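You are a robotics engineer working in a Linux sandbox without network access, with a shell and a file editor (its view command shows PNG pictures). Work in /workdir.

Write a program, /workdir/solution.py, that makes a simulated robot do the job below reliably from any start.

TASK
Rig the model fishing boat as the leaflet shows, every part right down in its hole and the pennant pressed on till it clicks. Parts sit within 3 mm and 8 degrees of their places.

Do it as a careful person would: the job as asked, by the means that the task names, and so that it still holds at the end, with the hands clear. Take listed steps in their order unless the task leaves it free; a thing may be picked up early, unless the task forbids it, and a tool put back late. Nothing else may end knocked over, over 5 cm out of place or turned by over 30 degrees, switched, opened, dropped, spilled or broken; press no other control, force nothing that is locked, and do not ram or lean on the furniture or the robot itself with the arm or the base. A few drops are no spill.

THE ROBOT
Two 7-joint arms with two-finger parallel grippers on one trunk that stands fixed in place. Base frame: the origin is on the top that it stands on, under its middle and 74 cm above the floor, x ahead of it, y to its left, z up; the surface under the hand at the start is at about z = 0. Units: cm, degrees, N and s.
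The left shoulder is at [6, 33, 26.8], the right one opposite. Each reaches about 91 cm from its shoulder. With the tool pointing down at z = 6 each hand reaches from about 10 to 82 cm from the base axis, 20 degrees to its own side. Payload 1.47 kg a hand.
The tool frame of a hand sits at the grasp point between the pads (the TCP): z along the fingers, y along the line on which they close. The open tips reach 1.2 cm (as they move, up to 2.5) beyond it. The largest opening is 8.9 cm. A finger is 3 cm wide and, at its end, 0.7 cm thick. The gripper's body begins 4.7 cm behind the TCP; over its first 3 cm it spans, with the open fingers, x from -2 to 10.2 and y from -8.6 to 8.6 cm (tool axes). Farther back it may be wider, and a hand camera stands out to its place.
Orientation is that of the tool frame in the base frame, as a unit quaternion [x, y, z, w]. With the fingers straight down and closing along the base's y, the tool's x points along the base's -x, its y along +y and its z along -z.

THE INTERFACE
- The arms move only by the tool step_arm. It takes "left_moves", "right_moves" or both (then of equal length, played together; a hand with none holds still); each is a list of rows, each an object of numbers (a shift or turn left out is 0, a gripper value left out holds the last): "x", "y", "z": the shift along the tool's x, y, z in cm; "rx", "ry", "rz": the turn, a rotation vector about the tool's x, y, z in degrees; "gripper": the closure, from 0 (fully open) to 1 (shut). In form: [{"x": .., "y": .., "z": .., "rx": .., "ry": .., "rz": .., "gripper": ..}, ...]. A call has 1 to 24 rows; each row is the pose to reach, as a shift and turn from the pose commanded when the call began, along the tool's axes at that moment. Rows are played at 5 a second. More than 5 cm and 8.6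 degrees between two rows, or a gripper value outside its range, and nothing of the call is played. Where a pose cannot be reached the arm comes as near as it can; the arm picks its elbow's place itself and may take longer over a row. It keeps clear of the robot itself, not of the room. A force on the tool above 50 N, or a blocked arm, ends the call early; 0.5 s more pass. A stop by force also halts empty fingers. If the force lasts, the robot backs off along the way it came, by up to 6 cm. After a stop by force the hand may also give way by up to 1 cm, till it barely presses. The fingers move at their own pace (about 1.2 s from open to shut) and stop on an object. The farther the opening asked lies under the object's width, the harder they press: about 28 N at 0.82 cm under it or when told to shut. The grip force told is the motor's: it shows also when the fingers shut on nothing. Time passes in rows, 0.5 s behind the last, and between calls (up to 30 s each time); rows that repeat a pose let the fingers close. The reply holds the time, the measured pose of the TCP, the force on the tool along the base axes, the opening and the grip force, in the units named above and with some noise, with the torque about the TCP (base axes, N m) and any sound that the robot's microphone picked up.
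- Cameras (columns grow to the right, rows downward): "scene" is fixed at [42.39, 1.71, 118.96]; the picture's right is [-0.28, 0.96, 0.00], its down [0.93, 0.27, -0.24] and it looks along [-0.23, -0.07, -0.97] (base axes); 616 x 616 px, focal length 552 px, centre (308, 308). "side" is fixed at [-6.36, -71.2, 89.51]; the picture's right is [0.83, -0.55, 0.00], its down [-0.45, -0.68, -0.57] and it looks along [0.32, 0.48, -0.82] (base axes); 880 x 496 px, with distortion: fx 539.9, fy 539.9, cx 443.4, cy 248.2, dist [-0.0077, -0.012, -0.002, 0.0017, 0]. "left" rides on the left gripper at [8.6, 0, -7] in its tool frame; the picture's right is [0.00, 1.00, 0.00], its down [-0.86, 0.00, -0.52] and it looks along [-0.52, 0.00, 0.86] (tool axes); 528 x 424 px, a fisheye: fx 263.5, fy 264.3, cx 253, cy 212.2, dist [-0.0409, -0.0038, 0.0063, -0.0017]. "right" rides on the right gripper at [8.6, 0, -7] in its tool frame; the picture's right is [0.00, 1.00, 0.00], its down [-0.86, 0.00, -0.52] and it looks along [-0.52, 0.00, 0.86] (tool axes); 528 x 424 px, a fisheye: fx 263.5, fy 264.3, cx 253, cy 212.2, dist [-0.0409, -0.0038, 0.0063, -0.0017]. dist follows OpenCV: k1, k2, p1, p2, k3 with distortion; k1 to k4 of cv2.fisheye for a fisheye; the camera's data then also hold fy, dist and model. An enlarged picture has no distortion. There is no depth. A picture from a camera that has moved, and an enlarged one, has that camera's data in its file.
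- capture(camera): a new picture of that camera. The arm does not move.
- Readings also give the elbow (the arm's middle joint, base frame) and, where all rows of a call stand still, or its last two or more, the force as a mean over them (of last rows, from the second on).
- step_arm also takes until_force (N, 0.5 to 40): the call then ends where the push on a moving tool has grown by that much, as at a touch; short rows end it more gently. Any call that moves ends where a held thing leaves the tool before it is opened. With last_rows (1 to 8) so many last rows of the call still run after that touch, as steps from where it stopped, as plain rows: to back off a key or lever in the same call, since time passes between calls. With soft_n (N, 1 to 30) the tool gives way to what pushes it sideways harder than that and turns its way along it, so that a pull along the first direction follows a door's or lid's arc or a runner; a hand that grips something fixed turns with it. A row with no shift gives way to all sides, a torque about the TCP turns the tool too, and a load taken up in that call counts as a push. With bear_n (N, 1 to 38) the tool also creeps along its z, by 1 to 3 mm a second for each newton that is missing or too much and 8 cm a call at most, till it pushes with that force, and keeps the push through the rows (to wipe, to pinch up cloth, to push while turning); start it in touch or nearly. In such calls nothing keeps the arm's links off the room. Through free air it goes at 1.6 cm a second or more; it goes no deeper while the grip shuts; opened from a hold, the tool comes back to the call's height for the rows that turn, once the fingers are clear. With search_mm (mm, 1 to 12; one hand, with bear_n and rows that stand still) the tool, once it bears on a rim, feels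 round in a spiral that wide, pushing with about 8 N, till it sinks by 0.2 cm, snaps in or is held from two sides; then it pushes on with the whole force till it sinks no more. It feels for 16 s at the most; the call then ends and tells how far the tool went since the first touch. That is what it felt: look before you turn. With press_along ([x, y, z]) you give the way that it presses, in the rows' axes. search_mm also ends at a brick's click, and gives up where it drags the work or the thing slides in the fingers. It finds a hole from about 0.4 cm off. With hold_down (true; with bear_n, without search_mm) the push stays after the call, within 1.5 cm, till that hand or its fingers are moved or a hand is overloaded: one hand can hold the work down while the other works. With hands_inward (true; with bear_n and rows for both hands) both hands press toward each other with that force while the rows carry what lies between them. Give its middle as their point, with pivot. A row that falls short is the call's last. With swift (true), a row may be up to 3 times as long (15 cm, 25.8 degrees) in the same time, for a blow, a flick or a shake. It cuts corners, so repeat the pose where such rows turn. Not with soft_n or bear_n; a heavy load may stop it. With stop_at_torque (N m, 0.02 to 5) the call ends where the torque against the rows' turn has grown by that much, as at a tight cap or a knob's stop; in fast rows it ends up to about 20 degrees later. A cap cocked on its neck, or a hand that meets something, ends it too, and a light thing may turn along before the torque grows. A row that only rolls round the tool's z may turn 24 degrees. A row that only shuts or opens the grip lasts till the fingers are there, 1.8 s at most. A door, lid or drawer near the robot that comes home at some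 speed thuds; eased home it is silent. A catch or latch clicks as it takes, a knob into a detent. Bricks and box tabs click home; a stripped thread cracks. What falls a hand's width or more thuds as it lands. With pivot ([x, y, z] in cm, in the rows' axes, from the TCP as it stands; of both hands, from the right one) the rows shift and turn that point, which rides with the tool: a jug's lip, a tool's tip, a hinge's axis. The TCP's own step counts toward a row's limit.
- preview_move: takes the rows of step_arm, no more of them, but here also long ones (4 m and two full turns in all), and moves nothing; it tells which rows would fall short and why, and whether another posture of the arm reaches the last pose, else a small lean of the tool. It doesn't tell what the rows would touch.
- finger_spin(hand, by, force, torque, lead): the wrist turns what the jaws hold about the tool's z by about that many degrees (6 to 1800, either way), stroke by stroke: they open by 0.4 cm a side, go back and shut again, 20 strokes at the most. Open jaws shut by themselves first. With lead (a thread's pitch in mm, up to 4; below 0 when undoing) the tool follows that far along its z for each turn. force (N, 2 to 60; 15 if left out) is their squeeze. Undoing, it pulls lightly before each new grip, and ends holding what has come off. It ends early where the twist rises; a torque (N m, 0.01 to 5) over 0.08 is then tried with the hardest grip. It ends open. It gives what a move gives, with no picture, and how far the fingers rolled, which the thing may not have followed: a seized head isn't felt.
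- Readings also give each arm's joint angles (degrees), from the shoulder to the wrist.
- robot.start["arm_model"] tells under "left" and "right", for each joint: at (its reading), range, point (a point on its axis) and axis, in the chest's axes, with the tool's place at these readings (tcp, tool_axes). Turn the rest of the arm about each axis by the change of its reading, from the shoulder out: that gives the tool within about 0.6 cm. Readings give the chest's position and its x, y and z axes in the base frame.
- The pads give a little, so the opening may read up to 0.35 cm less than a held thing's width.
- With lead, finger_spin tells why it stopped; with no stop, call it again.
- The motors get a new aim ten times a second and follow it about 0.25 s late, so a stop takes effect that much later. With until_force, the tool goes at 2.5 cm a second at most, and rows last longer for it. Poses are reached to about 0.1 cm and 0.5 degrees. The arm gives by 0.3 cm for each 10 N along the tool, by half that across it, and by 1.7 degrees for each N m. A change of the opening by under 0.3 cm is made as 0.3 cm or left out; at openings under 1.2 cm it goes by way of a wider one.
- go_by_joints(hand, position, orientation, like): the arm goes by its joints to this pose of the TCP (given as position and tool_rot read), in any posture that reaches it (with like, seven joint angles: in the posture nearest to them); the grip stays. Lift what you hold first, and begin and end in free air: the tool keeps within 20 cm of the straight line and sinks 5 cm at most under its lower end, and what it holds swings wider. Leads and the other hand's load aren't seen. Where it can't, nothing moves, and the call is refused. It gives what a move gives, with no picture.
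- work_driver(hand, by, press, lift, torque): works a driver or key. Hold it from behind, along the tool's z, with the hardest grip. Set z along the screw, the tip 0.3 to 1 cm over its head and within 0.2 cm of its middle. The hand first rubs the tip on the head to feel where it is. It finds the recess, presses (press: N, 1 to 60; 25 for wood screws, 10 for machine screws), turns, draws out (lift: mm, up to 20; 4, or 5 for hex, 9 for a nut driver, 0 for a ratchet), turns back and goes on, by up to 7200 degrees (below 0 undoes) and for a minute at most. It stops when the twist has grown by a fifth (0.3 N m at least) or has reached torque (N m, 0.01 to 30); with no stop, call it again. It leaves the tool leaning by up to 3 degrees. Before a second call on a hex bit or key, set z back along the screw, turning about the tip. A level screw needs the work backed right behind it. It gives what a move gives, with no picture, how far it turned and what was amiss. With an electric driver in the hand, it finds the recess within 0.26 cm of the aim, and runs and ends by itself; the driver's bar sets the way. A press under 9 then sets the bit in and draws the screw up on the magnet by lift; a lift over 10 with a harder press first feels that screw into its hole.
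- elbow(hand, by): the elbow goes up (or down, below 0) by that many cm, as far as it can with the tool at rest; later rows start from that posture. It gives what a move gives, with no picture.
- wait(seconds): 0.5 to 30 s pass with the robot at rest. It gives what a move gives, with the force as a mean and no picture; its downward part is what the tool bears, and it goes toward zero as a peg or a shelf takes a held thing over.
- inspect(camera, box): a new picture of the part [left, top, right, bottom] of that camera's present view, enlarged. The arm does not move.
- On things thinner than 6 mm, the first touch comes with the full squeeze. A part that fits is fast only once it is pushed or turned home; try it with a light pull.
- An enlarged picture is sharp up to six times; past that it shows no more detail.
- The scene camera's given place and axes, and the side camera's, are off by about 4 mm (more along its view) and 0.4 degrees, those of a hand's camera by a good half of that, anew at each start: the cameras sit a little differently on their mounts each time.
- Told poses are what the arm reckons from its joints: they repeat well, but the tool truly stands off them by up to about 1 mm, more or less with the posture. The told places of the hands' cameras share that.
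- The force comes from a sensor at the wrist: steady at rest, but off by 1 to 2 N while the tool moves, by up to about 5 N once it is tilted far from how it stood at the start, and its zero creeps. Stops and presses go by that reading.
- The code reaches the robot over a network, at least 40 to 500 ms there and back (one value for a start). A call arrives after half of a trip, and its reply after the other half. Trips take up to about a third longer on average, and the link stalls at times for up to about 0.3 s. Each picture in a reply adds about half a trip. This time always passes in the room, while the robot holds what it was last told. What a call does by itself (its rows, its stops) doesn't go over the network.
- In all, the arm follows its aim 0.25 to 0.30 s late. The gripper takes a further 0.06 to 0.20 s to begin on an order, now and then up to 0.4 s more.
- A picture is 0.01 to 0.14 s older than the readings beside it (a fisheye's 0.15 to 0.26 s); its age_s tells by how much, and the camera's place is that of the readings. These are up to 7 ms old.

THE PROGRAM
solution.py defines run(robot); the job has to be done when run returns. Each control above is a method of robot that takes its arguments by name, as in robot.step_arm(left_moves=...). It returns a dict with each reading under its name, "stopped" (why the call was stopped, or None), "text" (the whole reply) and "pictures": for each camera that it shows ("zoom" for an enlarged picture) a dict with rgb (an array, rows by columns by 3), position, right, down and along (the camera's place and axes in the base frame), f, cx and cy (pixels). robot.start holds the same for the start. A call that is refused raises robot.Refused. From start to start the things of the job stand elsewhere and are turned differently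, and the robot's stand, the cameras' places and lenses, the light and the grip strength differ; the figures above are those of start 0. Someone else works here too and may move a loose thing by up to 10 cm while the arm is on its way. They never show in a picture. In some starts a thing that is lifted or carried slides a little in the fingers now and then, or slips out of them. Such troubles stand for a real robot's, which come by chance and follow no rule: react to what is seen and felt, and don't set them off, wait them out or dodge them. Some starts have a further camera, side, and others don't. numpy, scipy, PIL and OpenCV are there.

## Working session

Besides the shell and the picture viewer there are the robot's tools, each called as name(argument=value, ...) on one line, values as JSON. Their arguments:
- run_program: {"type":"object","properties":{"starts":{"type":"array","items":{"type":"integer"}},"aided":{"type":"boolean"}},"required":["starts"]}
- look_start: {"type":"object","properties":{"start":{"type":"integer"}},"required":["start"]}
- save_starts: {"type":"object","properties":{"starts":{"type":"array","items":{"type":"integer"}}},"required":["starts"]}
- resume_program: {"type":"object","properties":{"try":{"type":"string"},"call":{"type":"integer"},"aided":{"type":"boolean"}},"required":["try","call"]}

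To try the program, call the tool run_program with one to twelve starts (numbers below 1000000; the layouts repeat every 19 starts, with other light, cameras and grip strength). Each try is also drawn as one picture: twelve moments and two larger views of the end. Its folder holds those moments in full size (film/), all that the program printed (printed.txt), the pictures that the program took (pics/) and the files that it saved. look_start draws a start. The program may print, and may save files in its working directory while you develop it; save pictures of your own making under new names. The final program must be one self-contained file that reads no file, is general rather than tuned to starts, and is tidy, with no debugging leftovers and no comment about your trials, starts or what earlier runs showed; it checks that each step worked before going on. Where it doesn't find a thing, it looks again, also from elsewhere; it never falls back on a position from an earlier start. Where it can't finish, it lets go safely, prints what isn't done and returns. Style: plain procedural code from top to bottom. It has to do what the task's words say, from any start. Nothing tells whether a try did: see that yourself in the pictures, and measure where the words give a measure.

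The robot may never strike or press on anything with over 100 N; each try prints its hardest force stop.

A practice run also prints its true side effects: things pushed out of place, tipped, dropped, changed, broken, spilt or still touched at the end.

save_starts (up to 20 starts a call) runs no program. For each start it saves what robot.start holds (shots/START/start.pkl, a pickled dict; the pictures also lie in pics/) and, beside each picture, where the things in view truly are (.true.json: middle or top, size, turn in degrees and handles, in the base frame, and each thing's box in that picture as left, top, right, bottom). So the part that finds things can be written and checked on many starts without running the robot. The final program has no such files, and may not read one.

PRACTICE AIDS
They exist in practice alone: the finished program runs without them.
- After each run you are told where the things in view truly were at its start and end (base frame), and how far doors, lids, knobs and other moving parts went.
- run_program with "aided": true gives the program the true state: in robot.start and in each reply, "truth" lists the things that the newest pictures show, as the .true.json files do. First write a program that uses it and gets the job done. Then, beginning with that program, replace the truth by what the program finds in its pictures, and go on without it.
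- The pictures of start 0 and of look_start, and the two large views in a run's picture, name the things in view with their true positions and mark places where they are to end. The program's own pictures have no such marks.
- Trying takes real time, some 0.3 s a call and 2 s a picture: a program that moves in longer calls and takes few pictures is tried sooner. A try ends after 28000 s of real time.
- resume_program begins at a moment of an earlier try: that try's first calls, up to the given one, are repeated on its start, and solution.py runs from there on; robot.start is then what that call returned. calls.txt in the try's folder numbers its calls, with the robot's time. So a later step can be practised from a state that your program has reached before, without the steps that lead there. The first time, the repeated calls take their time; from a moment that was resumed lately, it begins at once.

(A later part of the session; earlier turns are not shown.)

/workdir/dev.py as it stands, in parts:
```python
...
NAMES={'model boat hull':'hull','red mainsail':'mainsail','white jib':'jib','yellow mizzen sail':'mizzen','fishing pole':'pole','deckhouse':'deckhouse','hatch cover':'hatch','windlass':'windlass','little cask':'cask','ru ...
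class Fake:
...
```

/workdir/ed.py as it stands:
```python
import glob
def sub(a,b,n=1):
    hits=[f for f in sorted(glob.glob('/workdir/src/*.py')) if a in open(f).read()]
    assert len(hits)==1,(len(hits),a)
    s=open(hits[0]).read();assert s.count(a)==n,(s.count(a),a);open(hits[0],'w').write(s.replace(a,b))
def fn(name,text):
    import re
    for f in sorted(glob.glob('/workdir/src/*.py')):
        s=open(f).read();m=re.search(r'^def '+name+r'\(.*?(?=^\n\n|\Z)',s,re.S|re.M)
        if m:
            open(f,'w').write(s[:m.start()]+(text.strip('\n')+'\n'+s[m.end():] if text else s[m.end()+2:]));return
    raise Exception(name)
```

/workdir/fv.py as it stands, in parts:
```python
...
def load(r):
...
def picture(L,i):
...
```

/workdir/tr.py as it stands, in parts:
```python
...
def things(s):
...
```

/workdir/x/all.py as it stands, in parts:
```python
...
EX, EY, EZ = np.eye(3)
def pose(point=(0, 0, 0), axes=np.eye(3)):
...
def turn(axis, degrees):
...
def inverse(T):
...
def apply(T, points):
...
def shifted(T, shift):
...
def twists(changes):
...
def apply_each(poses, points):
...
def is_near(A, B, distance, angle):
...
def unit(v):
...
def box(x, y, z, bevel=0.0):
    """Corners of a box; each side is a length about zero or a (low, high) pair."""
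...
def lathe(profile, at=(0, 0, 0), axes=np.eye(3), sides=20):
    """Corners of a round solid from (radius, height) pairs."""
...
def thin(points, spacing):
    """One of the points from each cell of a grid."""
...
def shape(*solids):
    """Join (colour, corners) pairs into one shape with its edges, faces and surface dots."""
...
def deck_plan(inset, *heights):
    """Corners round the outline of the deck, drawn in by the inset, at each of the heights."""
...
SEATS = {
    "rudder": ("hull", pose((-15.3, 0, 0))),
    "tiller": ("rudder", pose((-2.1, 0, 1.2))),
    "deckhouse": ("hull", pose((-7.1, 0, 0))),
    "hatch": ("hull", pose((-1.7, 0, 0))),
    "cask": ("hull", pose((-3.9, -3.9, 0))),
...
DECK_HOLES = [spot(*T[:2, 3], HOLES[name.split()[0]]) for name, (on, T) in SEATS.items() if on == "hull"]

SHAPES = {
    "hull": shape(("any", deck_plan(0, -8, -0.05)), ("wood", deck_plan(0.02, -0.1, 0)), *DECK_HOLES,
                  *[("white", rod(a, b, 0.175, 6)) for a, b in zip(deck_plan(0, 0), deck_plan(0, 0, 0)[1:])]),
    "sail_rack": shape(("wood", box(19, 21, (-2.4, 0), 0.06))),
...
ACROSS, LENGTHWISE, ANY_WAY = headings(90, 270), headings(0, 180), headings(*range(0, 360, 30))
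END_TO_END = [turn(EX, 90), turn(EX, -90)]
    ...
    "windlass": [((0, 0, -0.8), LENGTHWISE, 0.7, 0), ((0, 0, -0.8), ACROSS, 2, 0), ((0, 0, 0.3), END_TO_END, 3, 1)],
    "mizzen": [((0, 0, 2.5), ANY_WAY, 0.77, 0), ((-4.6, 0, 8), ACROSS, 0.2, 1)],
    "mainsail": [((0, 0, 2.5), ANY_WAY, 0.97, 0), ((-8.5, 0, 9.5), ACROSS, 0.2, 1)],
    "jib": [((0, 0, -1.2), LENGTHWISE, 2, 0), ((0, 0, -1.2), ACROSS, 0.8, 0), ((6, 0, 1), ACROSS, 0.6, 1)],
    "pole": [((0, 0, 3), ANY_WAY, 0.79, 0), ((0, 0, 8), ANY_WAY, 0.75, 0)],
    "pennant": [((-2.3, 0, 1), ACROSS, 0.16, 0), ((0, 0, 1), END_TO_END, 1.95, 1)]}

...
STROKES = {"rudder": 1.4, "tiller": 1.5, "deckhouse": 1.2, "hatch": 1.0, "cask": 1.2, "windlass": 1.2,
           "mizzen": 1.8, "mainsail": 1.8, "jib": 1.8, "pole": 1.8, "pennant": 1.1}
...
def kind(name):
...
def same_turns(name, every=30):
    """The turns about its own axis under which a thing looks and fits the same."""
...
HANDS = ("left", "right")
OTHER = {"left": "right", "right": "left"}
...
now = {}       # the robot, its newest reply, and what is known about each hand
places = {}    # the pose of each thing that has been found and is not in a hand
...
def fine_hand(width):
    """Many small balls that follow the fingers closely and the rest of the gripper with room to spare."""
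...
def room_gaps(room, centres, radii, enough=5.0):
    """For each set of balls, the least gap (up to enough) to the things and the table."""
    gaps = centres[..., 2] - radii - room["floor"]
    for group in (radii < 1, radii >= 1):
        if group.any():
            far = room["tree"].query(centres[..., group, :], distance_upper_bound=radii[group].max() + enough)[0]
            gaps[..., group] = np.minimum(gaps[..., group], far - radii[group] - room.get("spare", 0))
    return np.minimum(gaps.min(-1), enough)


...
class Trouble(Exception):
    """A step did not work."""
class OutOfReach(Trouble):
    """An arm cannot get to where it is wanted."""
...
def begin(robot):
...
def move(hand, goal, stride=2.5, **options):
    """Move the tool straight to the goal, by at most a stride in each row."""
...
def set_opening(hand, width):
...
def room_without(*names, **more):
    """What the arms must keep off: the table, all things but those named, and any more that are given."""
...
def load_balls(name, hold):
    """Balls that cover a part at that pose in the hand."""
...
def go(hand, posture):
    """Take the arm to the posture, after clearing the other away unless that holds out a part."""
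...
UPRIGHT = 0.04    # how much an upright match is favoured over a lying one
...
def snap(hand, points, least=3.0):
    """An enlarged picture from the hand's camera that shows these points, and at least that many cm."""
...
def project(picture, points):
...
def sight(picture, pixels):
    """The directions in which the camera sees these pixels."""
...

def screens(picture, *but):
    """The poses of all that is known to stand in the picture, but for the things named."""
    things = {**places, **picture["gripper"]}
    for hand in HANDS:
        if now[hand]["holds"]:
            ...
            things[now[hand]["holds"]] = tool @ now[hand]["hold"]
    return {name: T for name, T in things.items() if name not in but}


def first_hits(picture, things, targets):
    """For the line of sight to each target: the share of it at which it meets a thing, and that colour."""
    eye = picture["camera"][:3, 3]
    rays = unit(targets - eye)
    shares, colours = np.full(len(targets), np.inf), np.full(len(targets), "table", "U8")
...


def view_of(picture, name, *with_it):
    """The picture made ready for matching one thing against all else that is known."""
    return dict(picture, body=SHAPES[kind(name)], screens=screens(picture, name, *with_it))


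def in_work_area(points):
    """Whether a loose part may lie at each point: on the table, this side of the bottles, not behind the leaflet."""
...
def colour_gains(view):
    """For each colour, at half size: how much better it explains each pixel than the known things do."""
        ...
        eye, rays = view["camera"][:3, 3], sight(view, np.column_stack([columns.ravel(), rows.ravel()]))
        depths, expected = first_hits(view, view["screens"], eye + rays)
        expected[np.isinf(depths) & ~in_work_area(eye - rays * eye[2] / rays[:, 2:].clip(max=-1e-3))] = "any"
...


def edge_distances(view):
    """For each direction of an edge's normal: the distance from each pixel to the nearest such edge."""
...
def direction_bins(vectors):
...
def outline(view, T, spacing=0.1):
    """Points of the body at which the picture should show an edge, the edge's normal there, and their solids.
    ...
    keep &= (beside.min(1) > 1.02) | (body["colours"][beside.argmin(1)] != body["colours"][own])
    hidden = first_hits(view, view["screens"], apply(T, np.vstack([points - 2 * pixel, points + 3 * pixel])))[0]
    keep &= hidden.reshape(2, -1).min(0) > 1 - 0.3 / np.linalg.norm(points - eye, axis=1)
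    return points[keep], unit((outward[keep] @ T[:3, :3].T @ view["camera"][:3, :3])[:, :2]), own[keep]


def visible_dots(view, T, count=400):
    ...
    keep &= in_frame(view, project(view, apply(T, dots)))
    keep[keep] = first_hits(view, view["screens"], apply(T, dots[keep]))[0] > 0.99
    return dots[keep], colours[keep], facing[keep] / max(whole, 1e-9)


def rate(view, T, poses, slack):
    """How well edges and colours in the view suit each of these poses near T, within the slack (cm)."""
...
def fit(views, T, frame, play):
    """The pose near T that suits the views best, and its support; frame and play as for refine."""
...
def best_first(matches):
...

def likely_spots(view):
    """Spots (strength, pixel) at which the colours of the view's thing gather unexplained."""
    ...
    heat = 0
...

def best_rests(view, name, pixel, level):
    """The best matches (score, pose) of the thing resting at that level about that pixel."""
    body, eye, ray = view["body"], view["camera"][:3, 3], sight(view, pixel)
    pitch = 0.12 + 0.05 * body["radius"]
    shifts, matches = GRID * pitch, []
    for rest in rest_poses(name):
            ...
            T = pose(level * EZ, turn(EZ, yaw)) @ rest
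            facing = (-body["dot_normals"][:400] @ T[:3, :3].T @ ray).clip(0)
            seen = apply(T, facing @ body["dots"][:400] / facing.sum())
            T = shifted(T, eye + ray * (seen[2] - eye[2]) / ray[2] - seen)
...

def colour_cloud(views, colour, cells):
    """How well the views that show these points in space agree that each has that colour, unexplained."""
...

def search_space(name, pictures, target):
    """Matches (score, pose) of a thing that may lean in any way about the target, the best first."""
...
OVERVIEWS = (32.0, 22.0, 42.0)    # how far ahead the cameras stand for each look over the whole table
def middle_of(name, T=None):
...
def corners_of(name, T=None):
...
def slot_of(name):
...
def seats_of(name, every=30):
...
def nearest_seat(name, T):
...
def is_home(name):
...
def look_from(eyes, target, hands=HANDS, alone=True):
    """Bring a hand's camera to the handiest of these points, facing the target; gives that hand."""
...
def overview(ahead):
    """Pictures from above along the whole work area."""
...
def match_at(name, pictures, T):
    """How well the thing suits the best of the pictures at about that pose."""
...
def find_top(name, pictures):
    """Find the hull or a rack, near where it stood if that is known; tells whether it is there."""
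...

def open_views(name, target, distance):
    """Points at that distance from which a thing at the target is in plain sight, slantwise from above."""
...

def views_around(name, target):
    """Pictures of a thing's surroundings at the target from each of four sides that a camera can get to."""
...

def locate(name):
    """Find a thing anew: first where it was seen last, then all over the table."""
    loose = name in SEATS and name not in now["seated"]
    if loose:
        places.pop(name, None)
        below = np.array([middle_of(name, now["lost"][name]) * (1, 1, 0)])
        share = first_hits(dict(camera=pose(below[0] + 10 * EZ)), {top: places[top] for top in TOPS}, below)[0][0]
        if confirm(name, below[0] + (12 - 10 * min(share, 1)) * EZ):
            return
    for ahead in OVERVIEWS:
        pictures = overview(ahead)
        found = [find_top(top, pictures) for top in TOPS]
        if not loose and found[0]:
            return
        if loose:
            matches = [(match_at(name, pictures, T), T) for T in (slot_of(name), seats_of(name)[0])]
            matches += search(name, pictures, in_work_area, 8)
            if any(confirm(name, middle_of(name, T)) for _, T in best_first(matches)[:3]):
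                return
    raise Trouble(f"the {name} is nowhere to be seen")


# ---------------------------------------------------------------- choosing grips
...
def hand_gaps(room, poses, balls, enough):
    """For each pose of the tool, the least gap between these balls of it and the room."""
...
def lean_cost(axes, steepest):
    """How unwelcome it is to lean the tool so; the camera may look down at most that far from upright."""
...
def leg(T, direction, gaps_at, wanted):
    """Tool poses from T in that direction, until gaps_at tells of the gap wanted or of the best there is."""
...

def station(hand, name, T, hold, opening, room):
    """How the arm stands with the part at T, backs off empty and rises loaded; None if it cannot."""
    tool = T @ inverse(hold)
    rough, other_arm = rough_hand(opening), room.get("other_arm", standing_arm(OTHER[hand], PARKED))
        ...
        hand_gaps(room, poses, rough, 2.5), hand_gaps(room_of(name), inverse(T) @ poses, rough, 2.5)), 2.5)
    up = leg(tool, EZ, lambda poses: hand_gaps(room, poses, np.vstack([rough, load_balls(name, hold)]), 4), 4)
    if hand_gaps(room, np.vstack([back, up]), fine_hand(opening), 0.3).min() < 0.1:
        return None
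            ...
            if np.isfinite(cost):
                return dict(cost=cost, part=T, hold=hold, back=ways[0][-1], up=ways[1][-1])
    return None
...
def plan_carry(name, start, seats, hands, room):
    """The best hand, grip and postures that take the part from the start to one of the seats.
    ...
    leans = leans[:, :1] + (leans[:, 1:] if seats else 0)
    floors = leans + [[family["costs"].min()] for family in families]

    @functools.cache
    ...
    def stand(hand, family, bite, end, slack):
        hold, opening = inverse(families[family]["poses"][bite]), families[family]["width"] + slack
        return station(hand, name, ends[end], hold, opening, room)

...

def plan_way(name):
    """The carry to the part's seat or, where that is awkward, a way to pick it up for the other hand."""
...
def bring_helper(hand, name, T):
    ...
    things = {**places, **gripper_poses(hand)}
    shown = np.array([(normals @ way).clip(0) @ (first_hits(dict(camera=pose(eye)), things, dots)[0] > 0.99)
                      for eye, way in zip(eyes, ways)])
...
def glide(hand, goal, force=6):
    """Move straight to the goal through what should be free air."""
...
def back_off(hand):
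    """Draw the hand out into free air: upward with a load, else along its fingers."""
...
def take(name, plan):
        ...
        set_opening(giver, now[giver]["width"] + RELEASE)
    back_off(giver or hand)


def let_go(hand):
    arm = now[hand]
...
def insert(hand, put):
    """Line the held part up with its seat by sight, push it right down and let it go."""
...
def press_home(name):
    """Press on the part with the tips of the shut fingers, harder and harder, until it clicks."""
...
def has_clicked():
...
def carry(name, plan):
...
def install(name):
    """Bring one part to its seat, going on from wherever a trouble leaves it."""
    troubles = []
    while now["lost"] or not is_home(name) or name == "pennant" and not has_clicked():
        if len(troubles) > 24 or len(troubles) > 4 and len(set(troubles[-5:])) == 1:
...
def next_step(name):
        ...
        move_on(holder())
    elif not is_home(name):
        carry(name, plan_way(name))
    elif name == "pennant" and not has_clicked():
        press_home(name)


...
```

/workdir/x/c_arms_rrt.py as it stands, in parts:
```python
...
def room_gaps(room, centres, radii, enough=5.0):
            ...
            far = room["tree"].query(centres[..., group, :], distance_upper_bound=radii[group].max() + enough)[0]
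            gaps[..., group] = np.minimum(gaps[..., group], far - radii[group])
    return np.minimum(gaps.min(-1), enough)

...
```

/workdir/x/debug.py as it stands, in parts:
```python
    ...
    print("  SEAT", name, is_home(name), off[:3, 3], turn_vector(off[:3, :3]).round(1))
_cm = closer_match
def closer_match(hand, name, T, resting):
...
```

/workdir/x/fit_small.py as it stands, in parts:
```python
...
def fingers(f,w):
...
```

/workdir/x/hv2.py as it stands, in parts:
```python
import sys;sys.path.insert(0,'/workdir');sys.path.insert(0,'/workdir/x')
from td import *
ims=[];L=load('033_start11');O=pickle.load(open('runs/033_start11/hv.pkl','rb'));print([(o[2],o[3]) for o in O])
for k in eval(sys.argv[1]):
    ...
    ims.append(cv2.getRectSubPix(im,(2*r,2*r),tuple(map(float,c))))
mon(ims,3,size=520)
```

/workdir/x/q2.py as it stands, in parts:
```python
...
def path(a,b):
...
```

View /workdir/v/a.png

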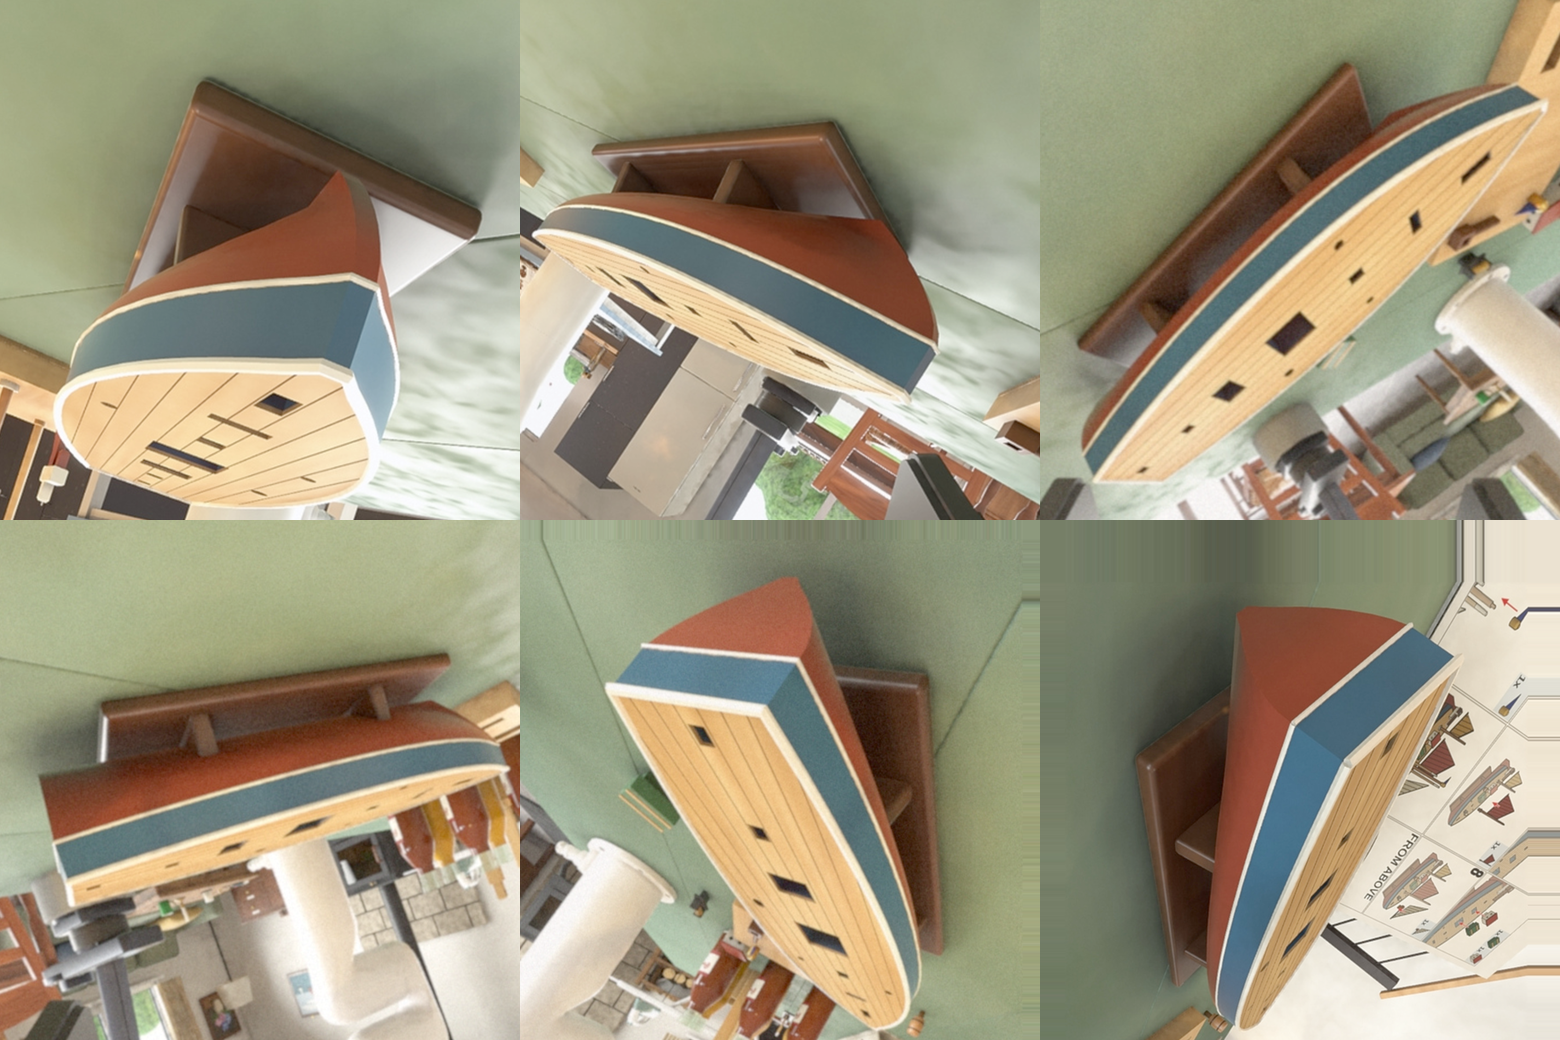

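```bash
cd /workdir && cat > /tmp/e.py <<'EOF'
from ed import *
sub('''    "hull": shape(("any", deck_plan(0, -8, -0.05)), ("wood", deck_plan(0.02, -0.1, 0)), *DECK_HOLES,
''','''    "hull": shape(("any", np.vstack([deck_plan(0, z) * (long, wide, 1) + (16.5 * long - 16.5, 0, 0)
                                     for z, long, wide in WATERLINES])),
                  ("any", box(22, 10.6, (-8, -7))), *[("any", box(1, 8, (-7.1, -4)) + (x, 0, 0)) for x in (-6, 6)],
                  ("wood", deck_plan(0.02, -0.1, 0)), *DECK_HOLES,
''')
sub('''
SHAPES = {''','''WATERLINES = ((-0.05, 1, 1), (-2.1, 1, 1), (-3.5, 0.99, 0.88), (-5, 0.95, 0.62), (-6.6, 0.88, 0.08))

SHAPES = {''')
EOF
PYTHONPATH=. python3 /tmp/e.py; python3 x/hv2.py "[0,1,3,5,7,8]" o
```

```text
[(0, 15), (40, 15), (80, 35), (120, 15), (160, 25), (200, 15), (240, 25), (280, 15), (320, 15)]
```

View /workdir/v/a.png

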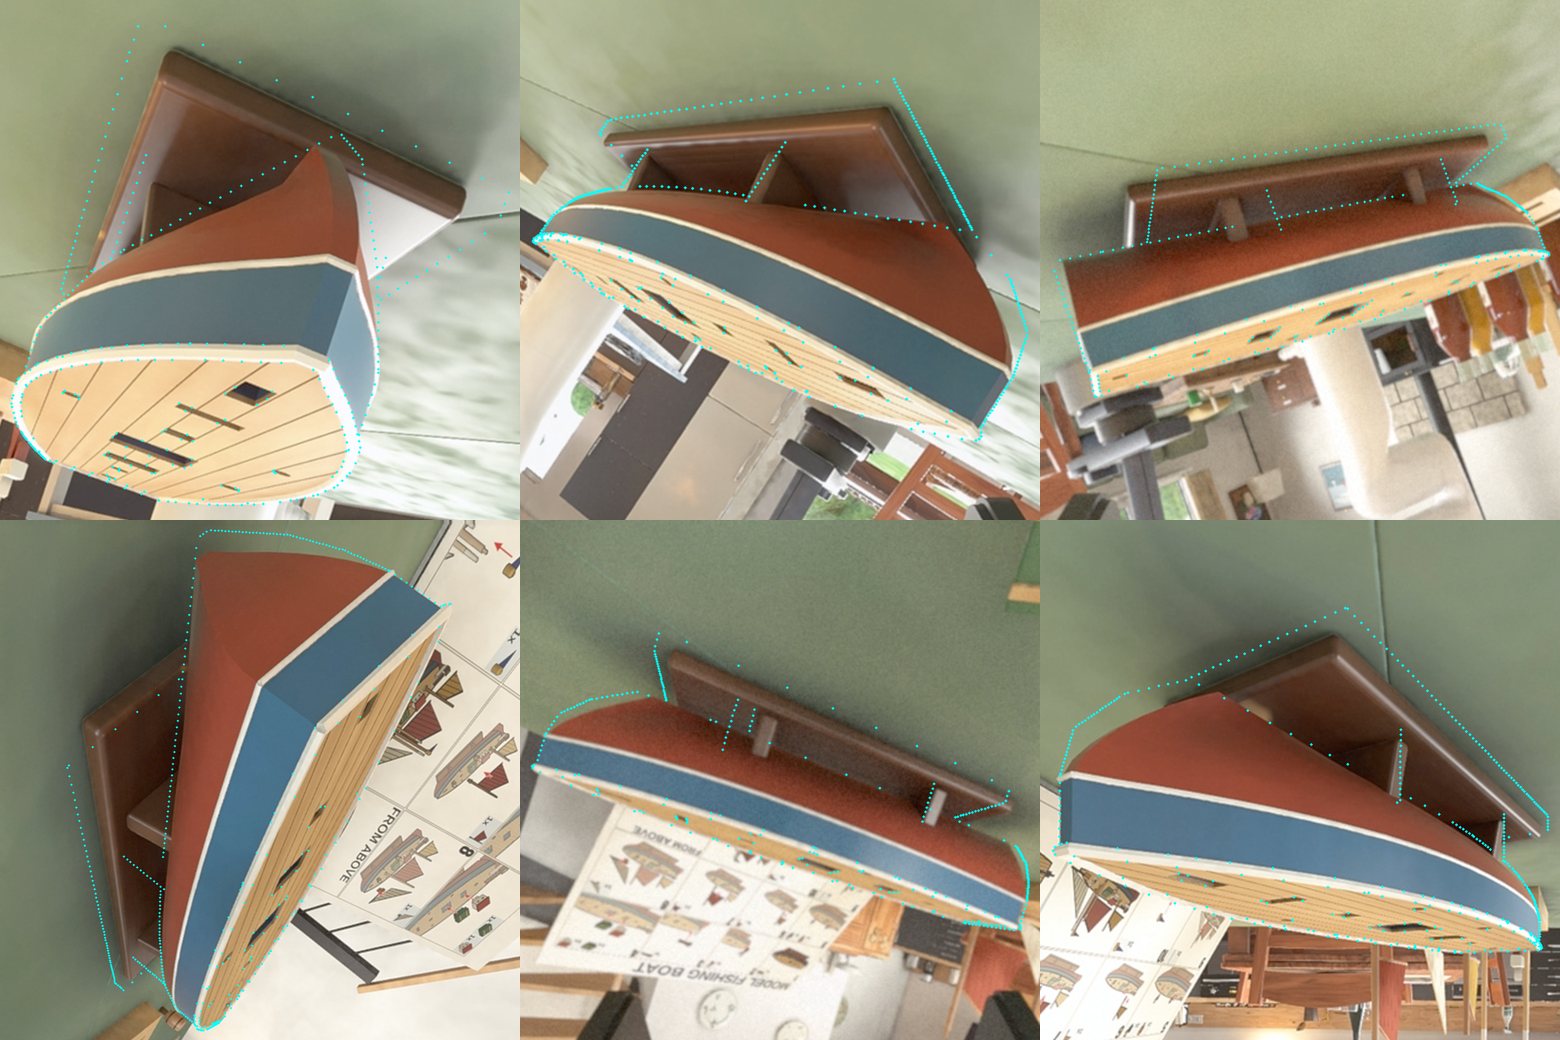

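```bash
cd /workdir && cat > x/hv3.py <<'EOF'
import sys;sys.path.insert(0,'/workdir');sys.path.insert(0,'/workdir/x')
from td import *
L=load('033_start11');O=pickle.load(open('runs/033_start11/hv.pkl','rb'));V=[]
for i,H,az,el in O:
    v=dict(picture(L,i),body=SHAPES['hull'],screens={});V.append((v,fit([v],H,H,(.3,.3,.2,.004,.004,.02))[0]))
print([T[2,3].round(2) for v,T in V])
def score(p):
    body=shape(SHAPES['hull']['solids'][0],('dark',box(p[:2],2*p[2],p[3:5])));s=0
    for v,T in V:
        v=dict(v,body=body);P,N,_=outline(v,T,.4);u=project(v,apply(T,P)).round().astype(int);D=np.array(edge_distances(v))
        s+=np.mean(1/(1+(D[direction_bins(N),u[:,1],u[:,0]]/3)**2))
    return s/9
rng=np.random.default_rng(0);p=np.array([-12,10,5,-7.6,-6.8]);b=score(p)
for i in range(260):
    q=p+rng.normal(size=5)*(rng.random(5)<.4)*(.4 if i<150 else .1);s=score(q)
    if s>b:p,b=q,s
print(p,b)
EOF
python3 x/hv3.py
```

```text
[np.float64(7.89), np.float64(8.01), np.float64(7.99), np.float64(8.09), np.float64(8.13), np.float64(7.85), np.float64(7.97), np.float64(8.05), np.float64(7.89)]
[-12.57  10.59   4.2   -7.13  -7.13] 0.8768895
```

```bash
cd /workdir && cat > /tmp/e.py <<'EOF'
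from ed import *
sub('''("any", box(22, 10.6, (-8, -7))), *[("any", box(1, 8, (-7.1, -4)) + (x, 0, 0)) for x in (-6, 6)],
''','''("any", box((-12.5, 10.5), 8.4, (-8, -7.1))),
                  *[("any", box(0.8, 6.6, (-7.2, -4.8)) + (x, 0, 0)) for x in (-8, 5)],
''')
sub("((-0.05, 1, 1), (-2.1, 1, 1), (-3.5, 0.99, 0.88), (-5, 0.95, 0.62), (-6.6, 0.88, 0.08))","((-0.05, 1, 1), (-2, 1, 1), (-3.5, 0.97, 0.86), (-5, 0.92, 0.55), (-6.2, 0.86, 0.08))")
EOF
PYTHONPATH=. python3 /tmp/e.py; sed -i 's/size=520/size=400/' x/hv2.py; python3 x/hv2.py "[0,3,7]" o
```

```text
[(0, 15), (40, 15), (80, 35), (120, 15), (160, 25), (200, 15), (240, 25), (280, 15), (320, 15)]
```

View /workdir/v/a.png

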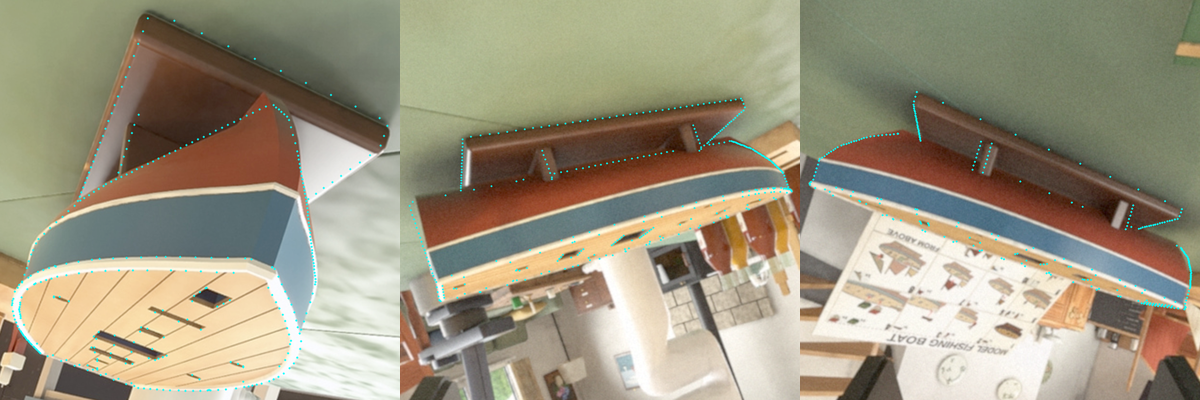

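```bash
cd /workdir && cp -r src /tmp/src_bak1 && cat > /tmp/e.py <<'EOF'
from ed import *
sub("for x in (-8, 5)]","for x in (-7.6, 4.6)]")
# first_hits takes the eye
sub('''def first_hits(picture, things, targets):
    """For the line of sight to each target: the share of it at which it meets a thing, and that colour."""
    eye = picture["camera"][:3, 3]
''','''def first_hits(eye, things, targets):
    """For the line of sight to each target: the share of it at which it meets a thing, and that colour."""
''')
sub('first_hits(view, view["screens"], eye + rays)','first_hits(eye, view["screens"], eye + rays)')
sub('''    hidden = first_hits(view, view["screens"], apply(T, np.vstack([points - 2 * pixel, points + 3 * pixel])))[0]
''','''    hidden = first_hits(apply(T, eye), view["screens"], apply(T, np.r_[points - 2 * pixel, points + 3 * pixel]))[0]
''')
sub('first_hits(view, view["screens"], apply(T, dots[keep]))','first_hits(apply(T, eye), view["screens"], apply(T, dots[keep]))')
sub('first_hits(dict(camera=pose(eye)), things, dots)','first_hits(eye, things, dots)')
sub('''def view_of(picture, name, *with_it):
    """The picture made ready for matching one thing against all else that is known."""
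    return dict(picture, body=SHAPES[kind(name)], screens=screens(picture, name, *with_it))
''','''def cover(names, points):
    """How deep each point lies under the top of the things named."""
    shares = first_hits(1e5 * EZ, {name: places[name] for name in names}, np.reshape(points, (-1, 3)))[0]
    return 1e5 * (1 - shares.clip(max=1)).reshape(np.shape(points)[:-1])


def view_of(picture, name):
    """The picture made ready for matching one thing against all else that is known."""
    return dict(picture, body=SHAPES[kind(name)], screens=screens(picture, name))
''')
sub('''def screens(picture, *but):
    """The poses of all that is known to stand in the picture, but for the things named."""''','''def screens(picture, but):
    """The poses of all that is known to stand in the picture, but for one thing."""''')
sub("if name not in but}","if name != but}")
fn("likely_spots",'''
def likely_spots(view, colours):
    """Spots (strength, pixel) at which these colours of the view's thing gather unexplained."""
    body, gains = view["body"], colour_gains(view)
    shares = np.mean(body["colours"][body["dot_owner"], None] == colours, axis=0)
    blur = 0.07 * np.sqrt(body["area"] * shares.sum()) * view["f"] / view["camera"][2, 3]
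    shrink = max(1, int(blur / 2))
    heat = 0
    for colour, share in zip(colours, shares / shares.sum()):
        if colour != "any":
            gain = cv2.resize(gains[colour].clip(0), None, fx=1 / shrink, fy=1 / shrink, interpolation=cv2.INTER_AREA)
            inner, outer = (ndimage.gaussian_filter(gain, wide * blur / shrink, mode="constant") for wide in (1, 3))
            telling = 0.1 if colour in ("white", "black") else 1
            heat = heat + np.sqrt(telling * share * (inner - outer).clip(0))
    rows, columns = np.nonzero(heat == ndimage.maximum_filter(heat, int(4 * blur / shrink) | 1).clip(0.05))
    return zip(heat[rows, columns], np.column_stack([columns, rows]) * 2 * shrink + shrink - 1)
''')
sub('''def best_rests(view, name, pixel, level):
    """The best matches (score, pose) of the thing resting at that level about that pixel."""
    body, eye, ray = view["body"], view["camera"][:3, 3], sight(view, pixel)
    pitch = 0.12 + 0.05 * body["radius"]
''','''def best_rests(view, name, colours, pixel, level):
    """The best matches (score, pose) of the thing resting at that level, with these colours about that pixel."""
    body, eye, ray = view["body"], view["camera"][:3, 3], sight(view, pixel)
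    pitch, coloured = 0.12 + 0.05 * body["radius"], np.isin(body["colours"], colours)[body["dot_owner"][:400]]
''')
sub('''@ T[:3, :3].T @ ray).clip(0)
''','''@ T[:3, :3].T @ ray).clip(1e-6) * coloured
''')
fn("search",'''
def search(name, pictures, allowed, spots, colours=()):
    """Matches (score, pose) of the thing at rest, the best first, where all its colours or these gather most."""
    body, seeds, matches, apart = SHAPES[kind(name)], [], [], []
    colours = np.unique(colours or body["colours"])
    for picture in pictures:
        view, eye = view_of(picture, name), picture["camera"][:3, 3]
        for heat, pixel in likely_spots(view, colours):
            ray = sight(view, pixel)
            foot = eye - ray * eye[2] / min(ray[2], -1e-3)
            if allowed(foot):
                seeds.append((heat, view, pixel, eye, foot))
    for _, view, pixel, eye, foot in best_first(seeds)[:spots]:
        matches += best_rests(view, name, colours, pixel, 0.0)
        for top in TOPS if name in SEATS else ():
            if np.isfinite(first_hits(eye, {top: places[top]}, foot[None])[0][0]):
                matches += best_rests(view, name, colours, pixel, places[top][2, 3])
    for score, T in best_first(matches):
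        point = apply(T, body["middle"])
        if allowed(point) and all(np.linalg.norm(point - apply(known, body["middle"])) > 4 for _, known in apart):
            apart.append((score, T))
    return apart
''')
fn("search_space",'''
def search_space(name, views, target, reach):
    """Rough poses, leaning in any way, at which a thing within reach of the target shows its colours in all views."""
    body, chance = SHAPES[kind(name)], now["chance"]
    pitch, size = (reach + body["radius"]) / 50, (100, 100, 85)
    corner = np.maximum(target - pitch * np.divide(size, 2), (-np.inf, -np.inf, -pitch))
    cells = corner + pitch * np.indices(size).reshape(3, size[0], -1).transpose(1, 2, 0)
    dots, colours = body["dots"][:200], body["colours"][body["dot_owner"][:200]]
    clouds = {colour: colour_cloud(views, colour, cells).reshape(size) for colour in np.unique(colours)}
    poses = twists(np.hstack([np.zeros((20000, 3)), Rotation.random(20000, chance).as_rotvec()]))
    for some, (colour, cloud) in zip(np.array_split(poses, len(clouds)), clouds.items()):
        odds = np.float64(cloud.ravel()) ** 3 + 1e-12
        anchors = chance.choice(dots[colours == colour], len(some))
        some[:, :3, 3] = (chance.choice(cells.reshape(-1, 3), len(some), p=odds / odds.sum())
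                          - np.einsum("nij,nj->ni", some[:, :3, :3], anchors))
    for blur, count in ((0.7, 80), (0.7, 80), (0.35, 60), (0.35, 60), (0.18, 40), (0.18, 40), (0.1, 40)):
        scores = 0
        for colour, cloud in clouds.items():
            at = np.moveaxis(apply_each(poses, dots[colours == colour]) - corner, -1, 0) / pitch
            values = ndimage.map_coordinates(ndimage.gaussian_filter(cloud, blur / pitch), at, order=1)
            scores = scores + values.mean(1) * np.mean(colours == colour) ** 0.5
        winners = np.arange(0, len(poses), 100) + scores.reshape(-1, 100).argmax(1)
        best = poses[winners[np.argsort(-scores[winners])[:count]]]
        changes = chance.normal(size=(100 * count, 6)) * blur * np.repeat((0.7, 1.5 / body["radius"]), 3)
        changes[::100] = 0
        poses = np.repeat(best, 100, axis=0) @ pose(body["middle"]) @ twists(changes) @ pose(-body["middle"])
    return distinct(name, best)[:10]
''')
sub('''def colour_cloud(''','''def distinct(name, poses):
    """The poses without those in which the thing lies about as in an earlier one."""
    kept, twins = [], same_turns(name, 12)
    for T in poses:
        if not any(is_near(T @ twin, known, 1, 12) for twin in twins for known in kept):
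            kept.append(T)
    return kept


def colour_cloud(''')
fn("open_views",'''
def views_about(name, target, reach, sides):
    """Views of all within reach of the target from so many sides, each from where little stands in the way."""
    radius, views = SHAPES[kind(name)]["radius"], []
    slants = (0.4,) if sides == 1 else (0.55, 0.25, 0.8)
    ways = lathe([(slant, np.sqrt(1 - slant ** 2)) for slant in slants]).reshape(len(slants), sides, -1, 3)
    for side in range(sides):
        eyes = target + (30 + radius) * ways[:, side, 1:-1].reshape(-1, 3)
        hidden = np.array([np.sum(first_hits(eye, places, target + box(3, 3, (0, 1)))[0] < 0.98) for eye in eyes])
        hidden += 2 * (eyes[:, 2] != eyes[0, 2])
        for most in (np.sort(hidden)[2], np.inf):
            with contextlib.suppress(OutOfReach):
                hand = look_from(eyes[hidden <= most], target)
                views.append(view_of(snap(hand, target, 2 * (reach + radius)), name))
                break
    if not views:
        raise OutOfReach(f"no camera gets near the {name}")
    return views
''')
fn("closer_match",'''
def matches_about(name, views, target, reach, earlier):
    """Matches (score, pose) of a part in these views, the best first: at rest, in a hole, or leaning anyhow."""
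    body = SHAPES[kind(name)]

    def match(T, frame, play, favour=0.0):
        T = fit(views, T, frame, play)[0]
        return np.mean([rate(view, T, T[None], 0.05)[0] for view in views]) * (1 + favour + UPRIGHT * T[2, 2]), T

    def within_reach(point):
        return in_work_area(point) and np.hypot(*(point - target)[:2]) < 2 * reach + body["radius"] + 8

    rests = [T for view in views for colours in [(), *zip(set(body["colours"]))][:1 if len(views) == 1 else None]
             for score, T in search(name, [view], within_reach, 1 if colours else 3, colours) if score > 0.5]
    matches = [match(T, pose(middle_of(name, T)), (0.15, 0.15, 0.03, 0.001, 0.001, 0.05), 0.05)
               for T in distinct(name, rests)]
    for T in (slot_of(name), seats_of(name)[0]):
        if np.hypot(*(middle_of(name, T) - target)[:2]) < reach + 3:
            matches += [match(T, T, (0.15, 0.15, 0.03, 0.02, 0.02, 0.05), 0.15),
                        match(shifted(T, STROKES[kind(name)] * EZ), T, (0.2, 0.2, 0.2, 0.06, 0.06, 0.05))]
    if len(views) > 1:
        play = np.r_[0.15 + 0.05 * np.ptp(body["corners"], axis=0), np.full(3, 0.8 / body["radius"])]
        matches += [match(T, T @ pose(body["middle"]), play) for T in earlier + search_space(name, views, target, reach)]
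    return best_first(matches)
''')
fn("views_around",'')
fn("confirm",'''
def confirm(name, target, sides):
    """Look for a part about the target from so many sides, first widely and then closely; tells whether it is there."""
    poses = []
    for reach, least in ((13, 0.45), (1.5, 0.82)):
        views = views_about(name, target, reach, sides)
        poses = distinct(name, [T for _, T in matches_about(name, views, target, reach, poses[:4])])
        if not poses or np.sort([rate(view, poses[0], poses[0][None], 0.05)[0] for view in views])[-2:].mean() < least:
            return False
        target = middle_of(name, poses[0])
    corners = corners_of(name, poses[0])
    sunk = np.maximum(cover(TOPS, corners), -corners[:, 2]).max()
    places[name] = shifted(poses[0], sunk * (sunk < 0.5) * EZ)
    return True
''')
fn("locate",'''
def locate(name):
    """Find a thing anew: first where it was seen last, then all over the table."""
    loose = name in SEATS and name not in now["seated"]
    if loose:
        places.pop(name, None)
        below = middle_of(name, now["lost"][name]) * (1, 1, 0)
        target = below + (cover(TOPS, below) + 2) * EZ
        if not any(now["troubles"]) and confirm(name, target, 1) or confirm(name, target, 4):
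            return
    for ahead in OVERVIEWS:
        pictures = overview(ahead)
        found = [find_top(top, pictures) for top in TOPS]
        if not loose and found[0]:
            return
        if loose:
            matches = [(match_at(name, pictures, T), T) for T in (slot_of(name), seats_of(name)[0])]
            matches += search(name, pictures, in_work_area, 8)
            if any(confirm(name, middle_of(name, T), 4) for _, T in best_first(matches)[:3]):
                return
    raise Trouble(f"the {name} is nowhere to be seen")
''')
sub('''    troubles = []
    while now''','''    troubles = now["troubles"] = []
    while now''')
EOF
PYTHONPATH=. python3 /tmp/e.py; grep -n "first_hits(" src/*.py sim.py x/debug.py | grep -v "first_hits(eye\|first_hits(apply"; cat > x/td.py <<'EOF'
# offline finder test on the recorded drops: td.py "starts" [parts]
import sys;sys.path.insert(0,'/workdir')
from fv import *
import dev
cv2.setNumThreads(1)
def true_of(d):
    c=[t for r in d['truth'] for t in (r or []) if NAMES.get(t['name'])==kind(d['name'])]
    return list({tuple(np.round(t['centre'])):t for t in c}.values())
def case(L,d,extra={}):
    begin(Fake(0));places.update(d['places']);places.update(extra);now['floor']=0
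    for n in('rudder','mainsail'):
        if SEATS[d['name']][0]==n and n not in places:places[n]=pose((0,-200,0))
    return [picture(L,i) for i in d['ids']]
def err(d,T):
    ts=true_of(d);tilt=np.degrees(np.arccos(np.clip(T[2,2],-1,1)))
    return min([(round(float(np.linalg.norm(middle_of(d['name'],T)-t['centre'])),1),round(abs(tilt-t['tilt'])),t['centre'][2],t['tilt']) for t in ts],default=(99,99,0,0))
if __name__=='__main__':
  for s in eval(sys.argv[1]):
    L=load(f'032_start{s}');D=pickle.load(open(f'runs/032_start{s}/drops.pkl','rb'));found={};R={};t=time.time()
    for d in D:
        n=d['name'];P=case(L,d,found);V=[view_of(p,n) for p in P]
        dev.views_about=lambda *a:V;M=[]
        def ma(*a):M.append(matches_about(*a));return M[-1]
        dev.matches_about=ma
        yes=confirm(n,d['target'],4);m=M[-1];sc,T=m[0];T=places.get(n,T);e=err(d,T);ok=e[0]<.6 and (e[1]<10 or n=='tiller' and e[1]>170)
        ts=true_of(d);far=min([np.hypot(*(t['centre']-d['target'])[:2]) for t in ts],default=99);ok|=not ts and sc>.75
        R[n]=([(sc,T)],ok)
        if ok:found[n]=T
        if not ok or not yes:print(s,n,f'd{far:.0f}','ok' if ok else 'BAD',yes,round(sc,2),np.array([rate(v,T,T[None],.05)[0] for v in V]).round(1),e,[i for i,(_,A) in enumerate(m) if err(d,A)[0]<.55 and err(d,A)[1]<9][:1],flush=True)
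    pickle.dump(R,open(f'x/found{s}.pkl','wb'));print(s,len(found),'of',len(D),f'{time.time()-t:.0f}s',flush=True)
EOF
(python3 x/td.py "[0,3,7,8]" > v/o1.txt 2>&1 & python3 x/td.py "[11,13,16,17]" > v/o2.txt 2>&1; wait); cat v/o1.txt v/o2.txt
```

```text
src/e_vision.py:88:    shares = first_hits(1e5 * EZ, {name: places[name] for name in names}, np.reshape(points, (-1, 3)))[0]
Still running in the background as job /tmp/bash_jobs.1000/0693e06e9324 (pid 9611).
```

```bash
cd /workdir && cat v/o1.txt v/o2.txt; free -m; ps aux | grep td.py | head -3
```

```text
0 12 of 12 853s
3 cask d17 ok False 0.42 [0.4 0.8 0.  0.5] (0.2, 1, 0.9, 83) [0]
11 cask d99 BAD False 0.54 [0.  0.5 1.1 0.6] (99, 99, 0, 0) []
11 pennant d0 ok False 0.72 [0.7 0.7 0.6 0.7] (0.1, 2, 3.4, 18) [0]
11 11 of 12 779s
13 cask d1 BAD False 0.29 [0.3 0.3 0.3 0.3] (3.2, 16, 0.9, 83) []
               total        used        free      shared  buff/cache   available
Mem:            3984         818        2994          13         411        3166
Swap:              0           0           0
agent     9951  0.0  0.0   4320  2636 ?        S    13:59   0:00 grep td.py
```

```bash
cd /workdir && cat > /tmp/e2.py <<'EOF'
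from ed import *
sub('''    "mizzen": [((0, 0, 2.5), ANY_WAY, 0.77, 0), ((-4.6, 0, 8), ACROSS, 0.2, 1)],
    "mainsail": [((0, 0, 2.5), ANY_WAY, 0.97, 0), ((-8.5, 0, 9.5), ACROSS, 0.2, 1)],
    "jib": [((0, 0, -1.2), LENGTHWISE, 2, 0), ((0, 0, -1.2), ACROSS, 0.8, 0), ((6, 0, 1), ACROSS, 0.6, 1)],
    "pole": [((0, 0, 3), ANY_WAY, 0.79, 0), ((0, 0, 8), ANY_WAY, 0.75, 0)],
''','''    "mizzen": [((0, 0, 2.5), ANY_WAY, 0.77, 0), ((0, 0, 0), ANY_WAY, 1.5, 2), ((-4.6, 0, 8), ACROSS, 0.2, 1),
               ((0, 0, 7), ACROSS, 0.72, 1)],
    "mainsail": [((0, 0, 2.5), ANY_WAY, 0.97, 0), ((0, 0, 0), ANY_WAY, 1.7, 2), ((-8.5, 0, 9.5), ACROSS, 0.2, 1),
                 ((0, 0, 8.5), ACROSS, 0.9, 1)],
    "jib": [((0, 0, -1.2), LENGTHWISE, 2, 0), ((0, 0, -1.2), ACROSS, 0.8, 0), ((6, 0, 1), ACROSS, 0.6, 1),
            ((-0.4, 0, -0.2), END_TO_END, 3.17, 1)],
    "pole": [((0, 0, z), ANY_WAY, 0.77, 0) for z in (3, 8, 10.5)],
''')
sub('''def station(hand, name, T, hold, opening, room):
    """How the arm stands with the part at T, backs off empty and rises loaded; None if it cannot."""
''','''def free_shifts(name, T, room):
    """Level shifts, the shortest first, along which the part at T runs into nothing."""
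    crust = apply(T, thin(SHAPES[kind(name)]["crust"], 0.5)) + 0.5 * EZ
    shifts = lathe([(length, 0) for length in np.arange(0, 12, 0.5)], sides=16).reshape(-1, 16, 3)
    touches = np.isfinite(room["tree"].query(crust + shifts[..., None, :], distance_upper_bound=0.3)[0]).sum(-1)
    return shifts[np.cumsum(touches > touches[0] + 1, axis=0) == 0]


def way_out(name, T, room):
    """The shift that the part at T needs to come out from under other things."""
    crust, others = apply(T, thin(SHAPES[kind(name)]["crust"], 1)), places.keys() - {name}
    if cover(others, crust).max() > 2.3 and not is_near(T, nearest_seat(name, T), 2.5, 25):
        for shift in free_shifts(name, T, room):
            if cover(others, crust + shift - unit(shift)).max() < 2.3 and cover(others, crust + shift).max() < 2.3:
                return shift + 0.5 * EZ
    return np.zeros(3)


def station(hand, name, T, hold, opening, room, shift=np.zeros(3)):
    """How the arm stands with the part at T, backs off empty, and after the shift rises loaded; None if it cannot."""
''')
sub('''    up = leg(tool, EZ, lambda poses: hand_gaps(room, poses, np.vstack([rough, load_balls(name, hold)]), 4), 4)
''','''    loaded = np.vstack([rough, load_balls(name, hold)])
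    up = np.vstack([np.linspace(tool, shifted(tool, shift), int(np.linalg.norm(shift))),
                    leg(shifted(tool, shift), EZ, lambda poses: hand_gaps(room, poses, loaded, 4), 4)])
''')
sub("hold=hold, back=ways[0][-1]","hold=hold, shift=shift, back=ways[0][-1]")
sub('''    floors = leans + [[family["costs"].min()] for family in families]
''','''    floors, shift = leans + [[family["costs"].min()] for family in families], way_out(name, start, room)
''')
sub("return station(hand, name, ends[end], hold, opening, room)","return station(hand, name, ends[end], hold, opening, room, shift * (end == 0))")
fn("plan_way",'''
def plan_way(name, spare):
    """The carry to the part's seat or, where that is awkward, a way to pick it up for the other hand; or None."""
    room, seats = dict(room_without(name), spare=spare), seats_of(name)
    plans = [plan_carry(name, places[name], seats, HANDS, room)]
    if plans[0]["cost"] > 5:
        for hand in HANDS:
            plans.append(plan_carry(name, places[name], [], [hand], room))
            plans[-1]["cost"] += 3 + min(plan_carry(name, seats[0], seats[:1], [OTHER[hand]], room)["cost"] / 2, 8)
    plan = min(plans, key=lambda plan: plan["cost"])
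    return plan if np.isfinite(plan["cost"]) else None


def plan_drag(name):
    """The hand and its postures for drawing a part into the open with the tips of the shut fingers."""
    T, room, balls = places[name], room_without(name), fine_hand(0)
    shifts = free_shifts(name, T, room)
    ends = middle_of(name) * (1, 1, 0) + shifts
    merits = (sum(room["tree"].query(ends + z * EZ)[0].clip(0, 10) for z in (4, 12, 20))
              + 0.4 * np.linalg.norm(shifts, axis=1).clip(0, 4) - 0.2 * np.linalg.norm(ends - (38, 0, 0), axis=1))
    points = apply(T, SHAPES[kind(name)]["dots"])
    points = thin(points[cover([name], points[:, None] + box(0.3, 0.3, (-0.1, -0.1))).min(1) > 0], 1.5)
    points += (cover([name], points)[:, None] + 0.1) * EZ
    tools = []
    for yaw, lean, roll in np.mgrid[0:360:30, 0:61:20, 0:360:90].reshape(3, -1).T:
        axes = turn(EZ, yaw) @ turn(EY, 180 + lean) @ turn(EZ, roll)
        soles = balls[:, :3] @ axes.T - balls[:, 3:] * EZ
        sole = soles[soles[:, 2] < soles[:, 2].min() + 0.05].mean(0)
        tools += [pose(point - sole, axes) for point in points if lean or not roll]
    gaps = hand_gaps(room, np.array(tools), balls, 0.5)
    costs = np.array([lean_cost(tool[:3, :3], 90) for tool in tools]) + now["chance"].random(len(tools)) - 2 * gaps
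    for shift in shifts[np.argsort(-merits)[:60:5]]:
        for tool in np.array(tools)[gaps > 0.1][np.argsort(costs[gaps > 0.1])[:60]]:
            for hand in HANDS:
                if put := station(hand, name, T, inverse(tool) @ T, 0, room, shift):
                    return hand, put
    raise Trouble(f"no hand reaches the {name}")
''')
sub('''    gaps = centres[..., 2] - radii - room["floor"]
''','''    gaps = centres[..., 2] - radii - room["floor"]
''')
sub('''far - radii[group] - room.get("spare", 0))
    return np.minimum(gaps.min(-1), enough)''','''far - radii[group])
    return np.minimum(gaps.min(-1) - room.get("spare", 0), enough)''')
sub('''    back_off(giver or hand)
''','''    elif plan["pick"]["shift"].any():
        move(hand, shifted(arm["tool"], plan["pick"]["shift"]), 0.3, until_force=5)
    back_off(giver or hand)
''')
sub('''def let_go(hand):''','''def drag(name):
    """Draw a part that no grip reaches into the open, under the tips of the shut fingers."""
    now["lost"][name] = places[name]
    hand, put = plan_drag(name)
    touch = put["part"] @ inverse(put["hold"])
    set_opening(hand, 0)
    go(hand, put["back"])
    glide(hand, shifted(touch, 0.5 * EZ))
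    move(hand, shifted(touch, -0.6 * EZ), 0.1, until_force=3)
    now["lost"][name] = places[name] = shifted(put["part"], put["shift"])
    move(hand, shifted(now[hand]["tool"], put["shift"]), 0.3, until_force=9)
    move(hand, shifted(now[hand]["tool"], 1.5 * EZ), 0.5)


def let_go(hand):''')
sub('''    elif not is_home(name):
        carry(name, plan_way(name))
    elif name == "pennant" and not has_clicked():
        press_home(name)
''','''    elif is_home(name):
        if name == "pennant" and not has_clicked():
            press_home(name)
    elif plan := plan_way(name, 0) or plan_way(name, -0.2):
        carry(name, plan)
    else:
        drag(name)
''')
EOF
sleep 500; cat v/o1.txt v/o2.txt
```

```text
0 12 of 12 853s
3 cask d17 ok False 0.42 [0.4 0.8 0.  0.5] (0.2, 1, 0.9, 83) [0]
3 pole 1 d11 ok False 0.66 [0.7 0.7 0.5 0.6] (0.2, 0, 2.8, 91) [0]
3 10 of 10 559s
11 cask d99 BAD False 0.54 [0.  0.5 1.1 0.6] (99, 99, 0, 0) []
11 pennant d0 ok False 0.72 [0.7 0.7 0.6 0.7] (0.1, 2, 3.4, 18) [0]
11 11 of 12 779s
13 cask d1 BAD False 0.29 [0.3 0.3 0.3 0.3] (3.2, 16, 0.9, 83) []
13 11 of 12 849s
```

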